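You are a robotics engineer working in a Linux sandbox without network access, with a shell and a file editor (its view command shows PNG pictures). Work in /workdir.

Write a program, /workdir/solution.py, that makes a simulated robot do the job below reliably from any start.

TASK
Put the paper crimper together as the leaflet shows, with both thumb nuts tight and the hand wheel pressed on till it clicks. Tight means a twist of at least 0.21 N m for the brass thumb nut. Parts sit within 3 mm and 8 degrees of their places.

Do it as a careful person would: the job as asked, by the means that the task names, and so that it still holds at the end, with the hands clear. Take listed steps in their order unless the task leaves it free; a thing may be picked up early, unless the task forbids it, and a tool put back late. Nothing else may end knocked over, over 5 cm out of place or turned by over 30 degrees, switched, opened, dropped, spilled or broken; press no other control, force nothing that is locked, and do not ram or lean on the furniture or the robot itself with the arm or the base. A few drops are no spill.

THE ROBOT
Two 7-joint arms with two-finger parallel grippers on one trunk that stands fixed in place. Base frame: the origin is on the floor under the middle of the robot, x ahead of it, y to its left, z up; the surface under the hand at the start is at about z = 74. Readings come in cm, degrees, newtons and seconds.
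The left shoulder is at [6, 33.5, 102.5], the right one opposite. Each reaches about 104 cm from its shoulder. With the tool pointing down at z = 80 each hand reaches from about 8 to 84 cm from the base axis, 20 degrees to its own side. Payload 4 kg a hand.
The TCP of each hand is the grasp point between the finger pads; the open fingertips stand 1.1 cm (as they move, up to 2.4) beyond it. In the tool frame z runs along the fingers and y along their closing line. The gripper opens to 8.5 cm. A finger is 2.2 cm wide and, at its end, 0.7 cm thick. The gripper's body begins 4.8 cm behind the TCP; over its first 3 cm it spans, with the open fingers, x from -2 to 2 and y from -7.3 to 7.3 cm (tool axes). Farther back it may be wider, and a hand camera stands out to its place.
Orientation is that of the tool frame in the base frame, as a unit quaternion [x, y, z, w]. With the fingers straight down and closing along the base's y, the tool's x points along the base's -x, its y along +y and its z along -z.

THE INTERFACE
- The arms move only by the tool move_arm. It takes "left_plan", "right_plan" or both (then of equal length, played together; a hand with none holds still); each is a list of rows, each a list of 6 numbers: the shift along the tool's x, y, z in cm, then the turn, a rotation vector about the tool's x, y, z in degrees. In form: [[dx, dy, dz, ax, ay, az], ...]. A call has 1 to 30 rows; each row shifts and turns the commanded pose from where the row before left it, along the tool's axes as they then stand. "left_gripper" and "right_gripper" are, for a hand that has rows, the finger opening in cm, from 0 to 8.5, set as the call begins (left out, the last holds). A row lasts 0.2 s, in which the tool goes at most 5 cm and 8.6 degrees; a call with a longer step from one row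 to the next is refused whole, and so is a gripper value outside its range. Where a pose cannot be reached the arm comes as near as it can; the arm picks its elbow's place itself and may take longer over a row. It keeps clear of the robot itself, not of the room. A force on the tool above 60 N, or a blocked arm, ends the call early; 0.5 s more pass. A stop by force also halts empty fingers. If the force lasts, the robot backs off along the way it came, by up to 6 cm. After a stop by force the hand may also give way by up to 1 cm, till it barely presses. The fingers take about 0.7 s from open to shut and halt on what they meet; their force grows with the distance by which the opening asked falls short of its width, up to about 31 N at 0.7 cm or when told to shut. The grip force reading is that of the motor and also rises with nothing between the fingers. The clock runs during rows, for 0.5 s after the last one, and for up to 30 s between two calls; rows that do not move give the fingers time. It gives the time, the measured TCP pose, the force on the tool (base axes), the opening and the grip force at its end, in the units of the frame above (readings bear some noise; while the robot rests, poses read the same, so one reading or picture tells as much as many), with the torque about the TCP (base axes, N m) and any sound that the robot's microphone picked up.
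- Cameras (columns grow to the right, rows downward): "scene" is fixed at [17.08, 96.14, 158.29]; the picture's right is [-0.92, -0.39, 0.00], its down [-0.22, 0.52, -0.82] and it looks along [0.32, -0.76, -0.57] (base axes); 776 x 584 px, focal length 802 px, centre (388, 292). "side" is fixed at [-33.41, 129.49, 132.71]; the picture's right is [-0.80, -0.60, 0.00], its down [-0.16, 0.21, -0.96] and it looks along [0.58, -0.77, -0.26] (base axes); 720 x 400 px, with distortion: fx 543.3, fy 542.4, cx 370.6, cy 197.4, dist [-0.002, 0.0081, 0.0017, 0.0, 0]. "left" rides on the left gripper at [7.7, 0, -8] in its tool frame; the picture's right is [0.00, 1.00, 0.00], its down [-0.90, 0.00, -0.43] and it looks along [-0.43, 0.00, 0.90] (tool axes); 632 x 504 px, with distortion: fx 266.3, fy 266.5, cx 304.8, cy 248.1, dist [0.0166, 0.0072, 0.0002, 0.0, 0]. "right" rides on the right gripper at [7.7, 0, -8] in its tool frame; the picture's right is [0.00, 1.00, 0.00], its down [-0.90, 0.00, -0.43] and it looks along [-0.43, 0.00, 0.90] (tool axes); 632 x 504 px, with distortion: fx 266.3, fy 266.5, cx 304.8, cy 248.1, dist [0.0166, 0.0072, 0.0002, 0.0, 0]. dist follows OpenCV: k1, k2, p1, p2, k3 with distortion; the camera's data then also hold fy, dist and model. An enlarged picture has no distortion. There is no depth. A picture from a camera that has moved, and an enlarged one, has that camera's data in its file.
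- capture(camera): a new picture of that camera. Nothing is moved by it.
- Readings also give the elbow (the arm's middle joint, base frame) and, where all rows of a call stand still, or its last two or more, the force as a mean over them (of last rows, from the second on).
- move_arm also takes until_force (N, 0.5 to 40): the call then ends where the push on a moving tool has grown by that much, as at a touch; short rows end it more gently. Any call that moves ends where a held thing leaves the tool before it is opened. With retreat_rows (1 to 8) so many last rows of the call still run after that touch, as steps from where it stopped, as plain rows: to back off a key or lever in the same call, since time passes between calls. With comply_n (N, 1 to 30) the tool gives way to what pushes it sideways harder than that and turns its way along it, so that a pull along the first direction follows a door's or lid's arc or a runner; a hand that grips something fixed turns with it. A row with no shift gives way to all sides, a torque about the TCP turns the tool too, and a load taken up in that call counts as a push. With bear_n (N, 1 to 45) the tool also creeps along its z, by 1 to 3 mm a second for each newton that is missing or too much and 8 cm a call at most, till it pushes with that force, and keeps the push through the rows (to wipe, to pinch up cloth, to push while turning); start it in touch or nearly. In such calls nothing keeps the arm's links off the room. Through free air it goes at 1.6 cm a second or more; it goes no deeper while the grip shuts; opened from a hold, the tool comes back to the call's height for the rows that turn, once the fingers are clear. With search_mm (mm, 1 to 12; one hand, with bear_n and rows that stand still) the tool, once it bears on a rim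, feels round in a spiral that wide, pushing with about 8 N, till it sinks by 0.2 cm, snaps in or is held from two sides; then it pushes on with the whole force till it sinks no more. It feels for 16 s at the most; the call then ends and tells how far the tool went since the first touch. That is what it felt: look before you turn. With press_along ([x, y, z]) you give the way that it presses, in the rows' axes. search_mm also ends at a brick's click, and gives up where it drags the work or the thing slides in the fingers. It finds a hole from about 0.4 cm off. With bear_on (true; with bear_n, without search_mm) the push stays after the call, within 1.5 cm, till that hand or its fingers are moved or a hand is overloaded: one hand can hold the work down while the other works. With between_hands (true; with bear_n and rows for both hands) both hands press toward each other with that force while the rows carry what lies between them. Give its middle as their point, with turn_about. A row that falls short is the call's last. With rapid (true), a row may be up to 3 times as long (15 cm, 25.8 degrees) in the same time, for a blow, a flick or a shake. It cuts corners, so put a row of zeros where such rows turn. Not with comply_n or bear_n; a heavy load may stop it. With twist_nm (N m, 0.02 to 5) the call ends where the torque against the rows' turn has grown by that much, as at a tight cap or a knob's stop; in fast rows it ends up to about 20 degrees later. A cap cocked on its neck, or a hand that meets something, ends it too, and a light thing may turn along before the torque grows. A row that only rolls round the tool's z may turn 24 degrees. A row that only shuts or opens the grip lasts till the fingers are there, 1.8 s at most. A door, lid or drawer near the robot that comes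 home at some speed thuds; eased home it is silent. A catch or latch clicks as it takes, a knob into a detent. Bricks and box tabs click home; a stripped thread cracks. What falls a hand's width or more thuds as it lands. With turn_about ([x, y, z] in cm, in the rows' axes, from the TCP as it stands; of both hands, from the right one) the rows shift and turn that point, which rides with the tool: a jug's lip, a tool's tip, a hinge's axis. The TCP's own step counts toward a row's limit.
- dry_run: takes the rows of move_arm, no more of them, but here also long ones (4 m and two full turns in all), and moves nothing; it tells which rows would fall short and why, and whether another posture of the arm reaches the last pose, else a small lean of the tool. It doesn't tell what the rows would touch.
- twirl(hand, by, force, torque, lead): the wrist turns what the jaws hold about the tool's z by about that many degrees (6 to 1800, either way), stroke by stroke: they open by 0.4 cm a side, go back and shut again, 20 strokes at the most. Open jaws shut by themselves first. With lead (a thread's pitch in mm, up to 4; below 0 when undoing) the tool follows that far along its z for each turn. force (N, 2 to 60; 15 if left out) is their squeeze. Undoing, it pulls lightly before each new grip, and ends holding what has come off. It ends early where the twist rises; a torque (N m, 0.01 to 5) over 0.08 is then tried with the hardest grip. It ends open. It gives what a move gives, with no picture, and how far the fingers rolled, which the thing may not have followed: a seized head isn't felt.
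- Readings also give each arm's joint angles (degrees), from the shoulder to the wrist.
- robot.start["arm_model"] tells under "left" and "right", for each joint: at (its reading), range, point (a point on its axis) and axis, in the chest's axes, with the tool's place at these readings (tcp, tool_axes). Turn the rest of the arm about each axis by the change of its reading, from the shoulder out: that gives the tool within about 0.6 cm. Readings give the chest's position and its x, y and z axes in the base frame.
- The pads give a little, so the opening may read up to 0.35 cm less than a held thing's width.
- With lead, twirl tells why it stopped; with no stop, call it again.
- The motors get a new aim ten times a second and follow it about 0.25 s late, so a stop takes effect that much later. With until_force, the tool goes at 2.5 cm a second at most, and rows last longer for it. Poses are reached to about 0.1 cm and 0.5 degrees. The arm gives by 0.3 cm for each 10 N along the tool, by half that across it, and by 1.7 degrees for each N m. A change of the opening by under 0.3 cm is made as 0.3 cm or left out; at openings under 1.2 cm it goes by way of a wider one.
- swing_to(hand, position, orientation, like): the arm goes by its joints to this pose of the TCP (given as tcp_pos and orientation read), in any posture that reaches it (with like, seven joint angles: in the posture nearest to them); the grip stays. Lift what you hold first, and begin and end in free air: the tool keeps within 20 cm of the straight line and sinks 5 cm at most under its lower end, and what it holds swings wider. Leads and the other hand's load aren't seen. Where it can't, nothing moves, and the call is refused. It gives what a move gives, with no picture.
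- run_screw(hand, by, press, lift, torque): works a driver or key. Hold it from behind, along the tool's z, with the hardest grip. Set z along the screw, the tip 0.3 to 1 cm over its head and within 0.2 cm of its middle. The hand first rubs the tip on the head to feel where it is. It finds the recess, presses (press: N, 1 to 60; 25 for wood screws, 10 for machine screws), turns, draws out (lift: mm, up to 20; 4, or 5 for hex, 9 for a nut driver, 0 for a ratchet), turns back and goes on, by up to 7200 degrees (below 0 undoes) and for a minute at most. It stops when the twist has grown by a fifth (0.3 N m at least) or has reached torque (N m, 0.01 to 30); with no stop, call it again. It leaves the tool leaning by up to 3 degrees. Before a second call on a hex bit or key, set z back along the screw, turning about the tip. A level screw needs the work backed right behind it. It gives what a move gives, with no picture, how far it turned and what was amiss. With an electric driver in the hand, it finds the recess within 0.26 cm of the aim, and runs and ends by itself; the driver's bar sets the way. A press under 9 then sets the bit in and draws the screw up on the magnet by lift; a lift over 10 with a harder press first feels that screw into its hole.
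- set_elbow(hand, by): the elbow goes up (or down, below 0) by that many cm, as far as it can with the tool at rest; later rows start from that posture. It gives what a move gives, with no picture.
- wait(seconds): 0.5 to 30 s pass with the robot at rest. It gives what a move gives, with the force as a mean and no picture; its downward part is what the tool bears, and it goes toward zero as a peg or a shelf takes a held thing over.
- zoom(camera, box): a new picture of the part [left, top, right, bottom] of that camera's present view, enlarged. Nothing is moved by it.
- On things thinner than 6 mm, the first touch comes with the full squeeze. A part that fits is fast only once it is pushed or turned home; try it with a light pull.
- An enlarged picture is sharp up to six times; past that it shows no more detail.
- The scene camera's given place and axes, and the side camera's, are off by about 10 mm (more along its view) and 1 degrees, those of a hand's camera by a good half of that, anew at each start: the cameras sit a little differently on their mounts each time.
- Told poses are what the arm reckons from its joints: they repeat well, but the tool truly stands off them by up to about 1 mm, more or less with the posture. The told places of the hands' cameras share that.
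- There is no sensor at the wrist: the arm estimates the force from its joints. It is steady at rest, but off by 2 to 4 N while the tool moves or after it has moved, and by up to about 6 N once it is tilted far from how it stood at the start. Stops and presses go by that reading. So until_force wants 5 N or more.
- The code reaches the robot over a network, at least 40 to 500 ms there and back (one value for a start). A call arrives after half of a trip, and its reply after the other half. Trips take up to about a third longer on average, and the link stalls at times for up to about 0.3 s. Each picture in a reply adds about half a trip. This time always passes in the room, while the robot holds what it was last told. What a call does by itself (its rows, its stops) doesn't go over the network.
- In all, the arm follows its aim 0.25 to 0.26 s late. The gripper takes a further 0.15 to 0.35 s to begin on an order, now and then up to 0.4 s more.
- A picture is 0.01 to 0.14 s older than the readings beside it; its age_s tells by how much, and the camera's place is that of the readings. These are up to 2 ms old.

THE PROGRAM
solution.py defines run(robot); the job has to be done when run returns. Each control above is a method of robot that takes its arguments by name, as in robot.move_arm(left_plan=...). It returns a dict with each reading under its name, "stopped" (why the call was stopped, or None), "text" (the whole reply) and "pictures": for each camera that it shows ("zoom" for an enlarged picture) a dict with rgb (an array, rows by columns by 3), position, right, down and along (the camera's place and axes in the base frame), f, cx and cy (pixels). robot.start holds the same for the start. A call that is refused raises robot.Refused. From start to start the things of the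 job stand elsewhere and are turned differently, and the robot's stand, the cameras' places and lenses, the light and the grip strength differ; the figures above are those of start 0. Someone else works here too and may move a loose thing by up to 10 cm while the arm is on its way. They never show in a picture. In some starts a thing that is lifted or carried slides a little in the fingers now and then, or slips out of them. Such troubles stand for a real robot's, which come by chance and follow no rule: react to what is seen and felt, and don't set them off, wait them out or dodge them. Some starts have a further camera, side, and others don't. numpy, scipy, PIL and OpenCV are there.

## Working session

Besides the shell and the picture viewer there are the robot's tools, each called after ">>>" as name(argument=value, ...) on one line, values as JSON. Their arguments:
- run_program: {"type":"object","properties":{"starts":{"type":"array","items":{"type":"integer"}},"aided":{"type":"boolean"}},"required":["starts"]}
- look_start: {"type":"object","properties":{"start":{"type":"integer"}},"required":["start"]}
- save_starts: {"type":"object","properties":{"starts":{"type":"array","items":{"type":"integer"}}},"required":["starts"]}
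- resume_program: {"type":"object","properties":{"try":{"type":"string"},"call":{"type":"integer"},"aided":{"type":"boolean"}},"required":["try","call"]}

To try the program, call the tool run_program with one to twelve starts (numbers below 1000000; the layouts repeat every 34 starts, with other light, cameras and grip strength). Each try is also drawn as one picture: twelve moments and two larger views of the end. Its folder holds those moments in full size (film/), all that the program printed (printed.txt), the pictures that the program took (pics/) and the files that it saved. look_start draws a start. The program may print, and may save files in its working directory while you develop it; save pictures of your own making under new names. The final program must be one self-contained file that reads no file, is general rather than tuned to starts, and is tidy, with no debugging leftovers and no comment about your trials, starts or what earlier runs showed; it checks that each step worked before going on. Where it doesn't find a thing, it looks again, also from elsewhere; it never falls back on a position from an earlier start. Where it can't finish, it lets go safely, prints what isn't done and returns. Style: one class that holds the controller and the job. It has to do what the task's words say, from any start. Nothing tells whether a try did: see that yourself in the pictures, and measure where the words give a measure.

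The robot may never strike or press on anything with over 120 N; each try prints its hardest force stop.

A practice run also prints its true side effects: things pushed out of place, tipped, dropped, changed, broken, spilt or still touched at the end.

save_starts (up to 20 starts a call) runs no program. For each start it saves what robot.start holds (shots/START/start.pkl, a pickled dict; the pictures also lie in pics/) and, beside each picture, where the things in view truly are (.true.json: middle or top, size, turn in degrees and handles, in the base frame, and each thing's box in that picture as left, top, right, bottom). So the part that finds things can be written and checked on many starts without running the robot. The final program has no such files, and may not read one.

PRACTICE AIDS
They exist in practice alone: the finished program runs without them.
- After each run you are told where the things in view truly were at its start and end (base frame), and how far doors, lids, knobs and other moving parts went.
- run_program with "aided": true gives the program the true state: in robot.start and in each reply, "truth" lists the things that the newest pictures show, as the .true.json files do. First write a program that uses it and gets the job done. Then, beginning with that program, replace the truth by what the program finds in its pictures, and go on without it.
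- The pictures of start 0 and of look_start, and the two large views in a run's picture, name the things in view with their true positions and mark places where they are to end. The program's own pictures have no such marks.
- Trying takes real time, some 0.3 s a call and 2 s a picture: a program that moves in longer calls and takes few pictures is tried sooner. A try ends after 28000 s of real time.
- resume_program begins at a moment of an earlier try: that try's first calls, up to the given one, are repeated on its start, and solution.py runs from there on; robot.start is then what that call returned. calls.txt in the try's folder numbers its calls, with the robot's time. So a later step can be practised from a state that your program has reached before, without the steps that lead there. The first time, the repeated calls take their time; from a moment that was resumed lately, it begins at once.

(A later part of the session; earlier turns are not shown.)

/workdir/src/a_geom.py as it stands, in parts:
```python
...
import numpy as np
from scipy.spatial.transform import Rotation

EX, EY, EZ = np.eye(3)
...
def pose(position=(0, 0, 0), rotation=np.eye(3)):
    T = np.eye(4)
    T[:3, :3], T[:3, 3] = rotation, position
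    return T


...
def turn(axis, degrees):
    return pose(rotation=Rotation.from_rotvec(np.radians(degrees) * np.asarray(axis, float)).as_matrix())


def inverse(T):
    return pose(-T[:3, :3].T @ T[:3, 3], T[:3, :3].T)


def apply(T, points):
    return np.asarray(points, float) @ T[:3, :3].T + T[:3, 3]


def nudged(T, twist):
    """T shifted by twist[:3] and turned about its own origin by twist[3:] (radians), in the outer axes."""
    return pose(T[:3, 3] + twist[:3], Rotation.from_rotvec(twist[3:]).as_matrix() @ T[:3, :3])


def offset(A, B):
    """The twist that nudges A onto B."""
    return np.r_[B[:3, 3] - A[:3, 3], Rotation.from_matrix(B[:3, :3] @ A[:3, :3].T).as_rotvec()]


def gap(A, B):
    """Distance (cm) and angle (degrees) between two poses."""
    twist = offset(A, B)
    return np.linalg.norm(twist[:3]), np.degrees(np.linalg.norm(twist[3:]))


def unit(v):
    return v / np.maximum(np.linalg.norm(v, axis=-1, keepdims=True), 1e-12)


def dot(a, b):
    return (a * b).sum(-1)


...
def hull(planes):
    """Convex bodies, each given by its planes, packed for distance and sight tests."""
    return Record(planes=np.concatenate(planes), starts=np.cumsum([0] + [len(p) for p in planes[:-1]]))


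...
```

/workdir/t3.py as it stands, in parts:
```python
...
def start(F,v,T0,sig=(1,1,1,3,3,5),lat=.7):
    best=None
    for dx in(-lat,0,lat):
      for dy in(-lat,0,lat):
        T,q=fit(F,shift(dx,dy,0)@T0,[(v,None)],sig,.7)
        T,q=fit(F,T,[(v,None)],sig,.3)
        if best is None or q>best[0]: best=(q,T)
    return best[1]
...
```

```bash
cd /workdir && cat > t7.py <<'E'
from dev import *
log=pickle.load(open('runs/007_start0/log.pkl','rb')); st=log[0][1]
print(st['arm_model'])
for e in log:
    if e[0]=='go':
        _,h,p,R,r=e
        G=pose(r[h+'_tcp_pos'],Rotation.from_quat(r[h+'_orientation']).as_matrix())
        W=G[:3,3]-30.95*G[:3,2]; E=np.array(r[h+'_elbow']); u=unit(W-E)
        l=G[:3,:3].T@u
        S=np.array([6,33.5 if h=='left' else -33.5,102.49]); a=unit(W-S); e_=unit(E-S-a*((E-S)@a)); up=unit(EZ-a*a[2])
        print(h,np.round(G[:3,3]),r[h+'_joint angles'],'psi',round(np.degrees(np.arctan2(l[1],l[0]))),'bend',round(np.degrees(np.arccos(l[2]))),'elbow',round(np.degrees(np.arctan2(np.cross(up,e_)@a,up@e_))), np.linalg.norm(E-S).round(1),np.linalg.norm(E-W).round(1))
for s in range(20):
    st=pickle.load(open(f'shots/{s}/start.pkl','rb'))
    print(s,st['left_tcp_pos'],st['left_joint angles'],st['right_tcp_pos'],st['right_joint angles'],st['chest position'])
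E
python3 t7.py
```

```text
{'left': {'at': [-0.47, 23.18, -43.04, 83.33, 15.79, 79.61, 136.96], 'range': [[-175.0, 175.0], [-126.0, 126.0], [-175.0, 175.0], [2.0, 145.0], [-175.0, 175.0], [-117.0, 117.0], [-175.0, 175.0]], 'point': [[6.0, 33.0, -12.84], [6.0, 33.54, 0.0], [14.27, 34.24, 19.34], [22.15, 33.84, 38.85], [36.74, 19.36, 35.29], [44.34, 12.23, 33.4], [44.33, 12.19, 16.65]], 'axis': [[0.0, 0.0, -1.0], [-0.0081, 1.0, 0.0], [0.3936, 0.0032, 0.9193], [0.6214, 0.736, -0.2686], [0.7186, -0.6721, -0.1789], [0.6829, 0.7305, -0.001], [0.0005, -0.0018, -1.0]], 'slides': [False, False, False, False, False, False, False], 'tcp': [44.34, 12.16, 2.45], 'tool_axes': [[-1.0, 0.0006, -0.0005], [0.0006, 1.0, -0.0018], [0.0005, -0.0018, -1.0]]}, 'right': {'at': [-38.08, 29.82, -75.71, 81.38, 28.81, 90.46, 144.71], 'range': [[-175.0, 175.0], [-126.0, 126.0], [-175.0, 175.0], [2.0, 145.0], [-175.0, 175.0], [-117.0, 117.0], [-175.0, 175.0]], 'point': [[6.0, -33.0, -12.84], [5.67, -33.42, 0.0], [13.51, -40.38, 18.25], [21.42, -46.37, 36.81], [38.11, -33.88, 37.3], [46.75, -27.75, 37.39], [46.75, -27.73, 20.65]], 'axis': [[0.0, 0.0, 1.0], [0.6167, 0.7872, 0.0], [-0.3915, 0.3067, -0.8676], [-0.5096, 0.7128, 0.4819], [-0.8163, -0.5776, -0.0087], [-0.5776, 0.8163, 0.0001], [-0.0005, -0.0004, 1.0]], 'slides': [False, False, False, False, False, False, False], 'tcp': [46.75, -27.72, 6.44], 'tool_axes': [[-1.0, 0.0001, -0.0005], [0.0001, 1.0, 0.0004], [0.0005, 0.0004, -1.0]]}}
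left [50.  5. 92.] [11.5, 40.5, -37.4, 80.6, 25.2, 67.5, 128.1] psi -127 bend 68 elbow -26 42.1 31.5
right [ 50. -17.  90.] [-14.8, 44.6, -60.4, 93.5, 41.5, 67.2, 124.4] psi 123 bend 68 elbow 41 42.0 31.5
right [ 50. -25. 100.] [-18.7, 27.1, -43.8, 88.1, 19.4, 72.2, 62.1] psi 61 bend 73 elbow 22 42.0 31.4
right [ 50. -25. 100.] [-4.7, 22.9, -21.5, 88.2, 8.6, 70.6, -17.0] psi -18 bend 71 elbow 10 42.0 31.4
right [ 50. -25. 100.] [8.3, 21.2, -2.7, 88.9, 1.3, 70.0, -101.4] psi -103 bend 70 elbow 2 42.1 31.5
right [50. -8. 96.] [-18.1, 36.7, -26.0, 104.7, -53.6, 52.6, -54.6] psi -55 bend 52 elbow 16 42.0 31.5
left [50.  5. 92.] [11.3, 40.4, -37.5, 80.8, 25.2, 67.2, 128.1] psi -127 bend 68 elbow -26 42.2 31.5
left [50.  5. 92.] [11.7, 40.6, -37.3, 80.3, 25.4, 67.9, 128.0] psi -127 bend 68 elbow -26 42.2 31.5
left [50.  5. 92.] [11.2, 40.2, -37.5, 81.1, 25.2, 67.1, 128.0] psi -127 bend 68 elbow -26 42.2 31.4
left [50.  5. 92.] [23.5, 36.0, -15.2, 81.2, 10.1, 64.2, 49.7] psi -48 bend 64 elbow -11 42.2 31.5
left [50.  5. 92.] [23.2, 35.8, -15.3, 81.6, 9.9, 63.5, 49.7] psi -48 bend 64 elbow -10 42.2 31.4
left [50.  5. 92.] [23.3, 36.2, -15.3, 80.9, 9.7, 64.5, 49.8] psi -49 bend 65 elbow -10 42.1 31.4
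left [50.  5. 92.] [23.5, 36.1, -15.3, 81.1, 10.0, 64.3, 49.8] psi -48 bend 65 elbow -10 42.2 31.5
right [ 45. -30. 100.] [0.6, 14.2, -4.7, 98.8, 1.4, 66.9, -95.3] psi -96 bend 67 elbow 2 42.1 31.4
right [ 45. -30. 100.] [-11.7, 15.4, -20.6, 98.6, 6.1, 67.2, -10.9] psi -12 bend 67 elbow 7 42.0 31.5
right [ 45. -30. 100.] [-25.3, 18.3, -38.9, 98.0, 12.2, 68.2, 73.4] psi 72 bend 68 elbow 14 42.0 31.5
right [ 65. -30.  90.] [-11.1, 48.8, -30.3, 64.9, 23.5, 72.2, 72.4] psi 71 bend 73 elbow 24 42.0 31.4
left [55. 30. 90.] [-6.7, 33.9, -15.4, 89.8, 9.4, 57.6, 79.0] psi -78 bend 58 elbow -10 42.0 31.4
left [75. 20. 88.] [7.9, 52.3, -9.7, 57.7, 13.9, 56.8, 70.6] psi -69 bend 57 elbow -9 42.1 31.5
left [64. -6. 95.] [35.4, 50.1, -7.0, 48.9, 15.9, 69.8, 46.4] psi -45 bend 70 elbow -7 42.3 31.4
left [60.  2. 95.] [25.1, 48.5, -11.9, 50.6, 8.9, 81.6, 55.6] psi -54 bend 82 elbow -11 42.3 31.4
left [50. 30. 90.] [10.2, 27.0, 9.2, 100.3, -4.9, 53.2, 1.1] psi 0 bend 53 elbow 4 42.1 31.4
left [50. 30. 90.] [26.6, 29.2, 33.5, 101.3, -19.5, 55.1, -75.3] psi 77 bend 55 elbow 17 42.1 31.5
left [64.  2. 95.] [36.7, 55.9, 29.9, 37.4, -24.1, 90.7, -109.0] psi 110 bend 90 elbow 24 42.3 31.5
0 [44.34, 12.18, 104.94] [-0.5, 23.2, -43.0, 83.3, 15.8, 79.6, 137.0] [46.76, -27.7, 108.92] [-38.1, 29.8, -75.7, 81.4, 28.8, 90.5, 144.7] [0.01, 0.0, 102.49]
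1 [43.88, 13.75, 105.67] [5.3, 18.7, -30.1, 84.6, 9.5, 79.1, 144.1] [48.31, -24.94, 101.78] [-30.9, 33.4, -68.7, 88.4, 31.4, 79.8, 139.8] [0.02, 0.01, 102.48]
2 [49.87, 37.71, 103.36] [35.9, 28.5, 66.7, 87.2, -26.3, 81.6, -147.9] [52.23, -15.05, 101.64] [-4.0, 33.5, -44.5, 75.7, 23.2, 79.9, 140.4] [-0.0, -0.01, 102.47]
3 [51.03, 36.3, 101.68] [29.3, 26.1, 51.4, 87.2, -20.6, 76.7, -155.9] [45.53, -6.53, 106.96] [27.1, 23.3, -10.4, 73.1, 4.1, 83.9, 142.9] [0.01, 0.01, 102.48]
4 [50.6, 19.88, 102.32] [-15.2, 31.3, -52.6, 81.2, 24.8, 79.5, 142.2] [44.41, -11.93, 109.95] [8.1, 19.8, -30.6, 75.2, 9.9, 87.5, 142.4] [0.01, -0.02, 102.49]
5 [44.39, 11.88, 103.58] [6.1, 21.9, -32.9, 85.0, 12.0, 76.7, 140.2] [51.82, -35.26, 101.11] [-41.7, 39.3, -71.1, 83.7, 37.1, 83.2, 150.4] [0.01, 0.01, 102.49]
6 [41.31, 20.19, 110.04] [-29.0, 19.1, -67.7, 85.6, 17.7, 87.0, 141.5] [49.61, -22.43, 100.98] [-23.2, 33.0, -61.0, 86.1, 29.2, 78.1, 140.0] [-0.0, 0.0, 102.47]
7 [43.68, 14.37, 106.9] [3.8, 17.8, -31.0, 83.6, 9.2, 81.0, 144.9] [46.66, -27.9, 107.38] [-39.5, 32.1, -78.8, 84.0, 31.4, 89.2, 142.0] [0.01, 0.01, 102.48]
8 [50.59, 19.81, 102.89] [-8.0, 27.1, -38.8, 80.7, 17.0, 78.1, 148.8] [49.0, -23.61, 105.45] [-27.1, 31.6, -66.8, 81.6, 29.1, 85.3, 141.3] [-0.01, 0.0, 102.49]
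9 [51.75, 35.35, 100.68] [26.7, 26.2, 45.6, 87.0, -19.0, 74.9, -159.3] [51.68, -16.69, 99.74] [-6.6, 32.8, -44.2, 80.4, 22.8, 75.9, 141.5] [0.01, -0.01, 102.48]
10 [48.0, 25.4, 106.18] [-32.2, 31.9, -71.9, 82.7, 30.2, 87.0, 141.5] [44.17, -12.89, 107.66] [2.5, 20.4, -36.8, 80.2, 12.2, 83.5, 141.0] [-0.0, 0.01, 102.47]
11 [48.3, 24.94, 107.82] [-23.9, 24.4, -53.7, 79.7, 19.5, 85.6, 151.2] [52.53, -14.14, 102.92] [-0.4, 32.5, -39.8, 72.8, 20.2, 81.5, 142.2] [-0.02, 0.01, 102.48]
12 [41.6, 19.55, 109.09] [-4.8, 11.7, -31.6, 87.0, 6.1, 83.1, 153.0] [42.56, -17.46, 107.88] [-12.5, 17.4, -48.3, 85.9, 13.1, 82.5, 143.9] [-0.01, -0.01, 102.47]
13 [43.51, 14.76, 108.8] [8.6, 16.1, -23.6, 81.3, 6.4, 84.0, 148.0] [48.4, -24.72, 99.73] [-30.6, 35.3, -69.1, 90.7, 33.6, 77.4, 137.6] [-0.01, 0.01, 102.48]
14 [39.39, 66.38, 100.84] [-49.0, 24.2, -5.8, 82.7, 2.5, 73.1, -137.0] [49.79, -21.78, 102.32] [-21.0, 31.6, -58.4, 83.7, 27.0, 79.6, 141.6] [-0.01, -0.01, 102.47]
15 [47.8, 25.99, 103.4] [-18.9, 21.3, -40.4, 87.9, 14.1, 75.9, 156.9] [51.54, -17.26, 101.07] [-6.5, 31.3, -42.8, 79.5, 21.2, 77.3, 143.3] [0.0, 0.02, 102.49]
16 [41.1, 20.74, 109.2] [-35.1, 26.9, -83.5, 87.6, 26.7, 89.1, 132.0] [48.93, -23.68, 101.12] [-25.5, 31.3, -60.7, 87.7, 27.7, 77.2, 142.2] [0.0, -0.01, 102.47]
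17 [40.27, 22.26, 110.54] [-3.3, 7.5, -23.8, 88.2, 3.0, 84.9, 159.3] [49.55, -22.13, 100.44] [-20.9, 31.6, -56.4, 86.6, 26.7, 76.3, 142.1] [-0.01, -0.02, 102.48]
18 [50.84, 19.14, 101.08] [-7.0, 28.5, -38.5, 82.1, 17.8, 75.6, 147.5] [49.97, -21.35, 105.63] [-16.8, 28.1, -51.6, 78.5, 21.8, 83.6, 146.1] [0.0, 0.0, 102.48]
19 [51.0, 18.67, 101.77] [-6.2, 28.6, -38.5, 80.6, 17.8, 77.0, 147.1] [48.67, -24.17, 101.55] [-26.0, 30.1, -59.7, 87.8, 26.4, 77.2, 143.8] [0.01, 0.01, 102.48]
```

```bash
cd /workdir && cat > src/c_robot.py <<'E'


# ---------------------------------------------------------------- the arms and their grippers

SHOULDER = {"left": np.array([6, 33.5, 102.5]), "right": np.array([6, -33.5, 102.5])}
OTHER = {"left": "right", "right": "left"}
UPPER_ARM, FOREARM, HAND_LENGTH, REACH = 42.05, 31.45, 30.95, 72.9
MOUNT = pose((7.7, 0, -8)) @ turn(EY, -25.5) @ turn(EZ, 90)
PICTURE = Record(size=np.array([632, 504]), f=266.3, centre=np.array([305, 248]))


def wrapped(degrees):
    return (degrees + 180) % 360 - 180


def pointing_down(position, heading, lean=(0, 0, 0)):
    """A tool pose: its camera toward the heading, and the whole then leant by a rotation vector."""
    return pose(position, Rotation.from_rotvec(lean).as_matrix()) @ turn(EZ, heading) @ turn(EX, 180)


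def attitude(T):
    """The heading and lean of a tool pose."""
    lean = unit(np.cross(-EZ, T[:3, 2])) * np.arccos(np.clip(-T[2, 2], -1, 1))
    ahead = Rotation.from_rotvec(-lean).apply(T[:3, 0])
    return np.degrees(np.arctan2(ahead[1], ahead[0])), lean


def wrist_of(tools):
    return tools[..., :3, 3] - HAND_LENGTH * tools[..., :3, 2]


def posture(hand, tools, elbow=None):
    """The arm's stretch and the wrist's roll and bend at tool poses; with the elbow up, unless it is given."""
    line = wrist_of(tools) - SHOULDER[hand]
    span, along = np.linalg.norm(line, axis=-1), unit(line)
    cos = np.clip((span ** 2 + FOREARM ** 2 - UPPER_ARM ** 2) / (2 * span * FOREARM), -1, 1)[..., None]
    forearm = along * cos - unit(EZ - along * along[..., 2:]) * np.sqrt(1 - cos ** 2)
    if elbow is not None:
        forearm = unit(wrist_of(tools) - elbow)
    x, y, z = (dot(forearm, tools[..., :3, k]) for k in range(3))
    return span, np.degrees(np.arctan2(y, x)), np.degrees(np.arccos(np.clip(z, -1, 1)))


def strain(hand, tools):
    """How awkward tool poses are for an arm; endless for those that it can't take."""
    span, roll, bend = posture(hand, tools)
    lean = np.degrees(np.arccos(np.clip(-tools[..., 2, 2], -1, 1)))
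    cost = (lean / 25) ** 2 + (np.maximum(span - 68, 0) / 4) ** 2 + (np.maximum(np.abs(roll) - 110, 0) / 50) ** 2
    able = (span < REACH) & (span > 34) & (np.abs(roll) < 165) & (bend > 22) & (bend < 108) & (lean < 66)
    return np.where(able, cost, np.inf)


def within_reach(hand, T, pivot=None, reach=REACH):
    """The pose leant about a pivot toward the shoulder, as far as the arm's length demands."""
    pivot = T[:3, 3] if pivot is None else pivot
    a, b = wrist_of(T) - pivot, SHOULDER[hand] - pivot
    limit = (a @ a + b @ b - reach ** 2) / (2 * np.linalg.norm(a) * np.linalg.norm(b))
    excess = np.degrees(np.arccos(np.clip(unit(a) @ unit(b), -1, 1)) - np.arccos(np.clip(limit, -1, 1)))
    return pose(pivot) @ turn(unit(np.cross(a, b)), max(excess, 0)) @ pose(-pivot) @ T


def viewpoint(hand, target, distance, heading, lean=(0, 0, 0)):
    """A tool pose whose camera sees the target clear of the fingers."""
    sight = MOUNT[:3, 3] + distance * unit(np.array([-0.1, 0, 1]))
    return within_reach(hand, pointing_down(target, heading, lean) @ pose(-sight), np.array(target, float), 70)


def between(A, B, spin=0.0):
    """Poses on the straight way from A to B; the heading changes the way that is nearest to spin."""
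    (heading, lean), (final_heading, final_lean) = attitude(A), attitude(B)
    spin += wrapped(final_heading - heading - spin)
    n = max(gap(A, B)[0] / 4, (abs(spin) + np.degrees(np.linalg.norm(final_lean - lean))) / 8, 1)
    return [pointing_down(A[:3, 3] + t * (B[:3, 3] - A[:3, 3]), heading + t * spin, lean + t * (final_lean - lean))
            for t in np.linspace(0, 1, int(np.ceil(n)) + 1)[1:]]


def rows_through(poses, pace=4.8):
    """The rows of move_arm that lead through the poses."""
    rows = []
    for A, B in zip(poses, poses[1:]):
        length, angle = gap(A, B)
        n = int(np.ceil(max(length / pace, angle / 8.4, 1)))
        way = [nudged(A, offset(A, B) * k / n) for k in range(n + 1)]
        for P, Q in zip(way, way[1:]):
            rows.append((offset(np.eye(4), inverse(P) @ Q) * np.repeat([1, 180 / np.pi], 3)).tolist())
    return rows


def fingertip(opening):
    """How far the fingertips stand beyond the TCP."""
    return np.sqrt(5.75 ** 2 - (opening / 2 - 0.57) ** 2) - 3.3


def prism(xs, section):
    """A convex solid between two values of x, given by its section in y and z."""
    corners = np.array([(x, y, z) for x in xs for y, z in section], float)
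    return Record(corners=corners, planes=np.unique(ConvexHull(corners).equations.round(6), axis=0))


def gripper(opening):
    """The hand in the tool's axes: pads, fingers, links, and the body and camera with room to spare."""
    inner, tip, solids = opening / 2, fingertip(opening), []
    for side in (-1, 1):
        for half, section in (
                (1.1, [(inner, tip), (inner + 0.72, tip), (inner + 0.72, tip - 3.75), (inner, tip - 3.75)]),
                (0.8, [(inner + 0.7, tip - 0.2), (inner + 1.35, tip - 0.6), (inner + 1.5, tip - 4.4), (inner + 0.7, tip - 4.4)]),
                (2.0, [(inner, tip - 4.3), (inner + 0.75, tip - 3.75), (inner + 3, tip - 4.5), (7.4, -7), (7.4, -11),
                       (0.5, -11), (0.5, -7.5)])):
            solids.append(prism((-half, half), [(side * y, z) for y, z in section]))
    for xs, half, front, back in (((-2, 2), 4, -5.8, -8), ((-4.6, 4.6), 4.9, -7.6, -36), ((-8, -3), 2.5, -8, -22),
                                  ((5.4, 11.2), 2.5, -6.6, -12)):
        solids.append(prism(xs, [(-half, front), (half, front), (half, back), (-half, back)]))
    return Record(solids=solids, corners=np.concatenate([solid.corners for solid in solids]),
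                  bodies=hull([solid.planes for solid in solids]), seen=Record(solids=solids[:-2]))
E
sed -i 's/^from scipy.spatial.transform import Rotation/from scipy.optimize import least_squares\nfrom scipy.spatial import ConvexHull\nfrom scipy.spatial.transform import Rotation/' src/a_geom.py
cat > exp1.py <<'E'

import pickle
class Ex:
    def __init__(s, robot):
        s.robot=robot; s.state=robot.start; s.log=[]
    def tool(s,hand):
        return pose(s.state[hand+"_tcp_pos"],Rotation.from_quat(s.state[hand+"_orientation"]).as_matrix())
    def play(s,hand,poses,**k):
        rows=rows_through([s.tool(hand)]+poses)
        for i in range(0,len(rows),30):
            s.state=s.robot.move_arm(**{hand+"_plan":rows[i:i+30]},**k)
            if s.state["stopped"]: print("stopped",s.state["stopped"]); break
    def go(s,hand,B,**k):
        A=s.tool(hand)
        bearing=lambda T:np.degrees(np.arctan2(*(wrist_of(T)-SHOULDER[hand])[1::-1]))
        spin=posture(hand,B)[1]-posture(hand,A,s.state[hand+"_elbow"])[1]+bearing(B)-bearing(A)
        s.play(hand,[within_reach(hand,T) for T in between(A,B,spin)],**k)
        print(hand,np.round(B[:3,3],1),np.round(gap(s.tool(hand),B),2),np.round(posture(hand,B)),s.state[hand+"_joint angles"])
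    def look(s,hand,name,bx):
        p=s.robot.zoom(camera=hand,box=bx)["pictures"]["zoom"]
        s.log.append((name,hand,s.tool(hand),p))
def run(robot):
    e=Ex(robot); truth=robot.start["truth"]
    F=np.array([o for o in truth if "frame" in o["name"]][0]["centre"])-[0,0,5.5]
    e.log.append(("truth",truth))
    park={"left":pointing_down((36,44,102),0),"right":pointing_down((36,-44,102),0)}
    e.go("right",park["right"])
    for hand,side in (("left",1),("right",-1)):
        e.go(hand,viewpoint(hand,(62,0,75),45,0)); e.look(hand,"over",[120,0,490,295])
        for heading,lean,d in ((-80,(0,0,0),30),(0,(0,-.3,0),27),(80,(0,0,0),30)):
            az=np.degrees(np.arctan2(*(F-SHOULDER[hand])[1::-1]))
            e.go(hand,viewpoint(hand,F+[0,0,3],d,heading+az,lean)); e.look(hand,"cal",[120,0,490,295])
        e.go(hand,viewpoint(hand,F+[3,side*23,0],39,0)); e.look(hand,"half",[120,0,490,295])
        e.go(hand,park[hand])
    pickle.dump(e.log,open("log.pkl","wb"))
E
cat src/*.py exp1.py > solution.py && python3 -c "
from dev import *
import json
c=json.load(open('shots/0/pics/000_left.json')); print(c)
print(MOUNT); g=gripper(3); print(len(g.corners),len(g.bodies.planes))
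"
```

```text
{'position': [36.65, 12.12, 112.96], 'right': [-0.0013, 1.0, -0.0019], 'down': [0.9028, 0.002, 0.4301], 'along': [0.4301, -0.0011, -0.9028], 'f': 266.3, 'cx': 304.8, 'cy': 248.1, 'fy': 266.5, 'dist': [0.0166, 0.0072, 0.0002, 0.0, 0], 'model': 'radial', 'age_s': 0.119}
[[ 0.    -0.903 -0.431  7.7  ]
 [ 1.     0.     0.     0.   ]
 [ 0.    -0.431  0.903 -8.   ]
 [ 0.     0.     0.     1.   ]]
92 66
```

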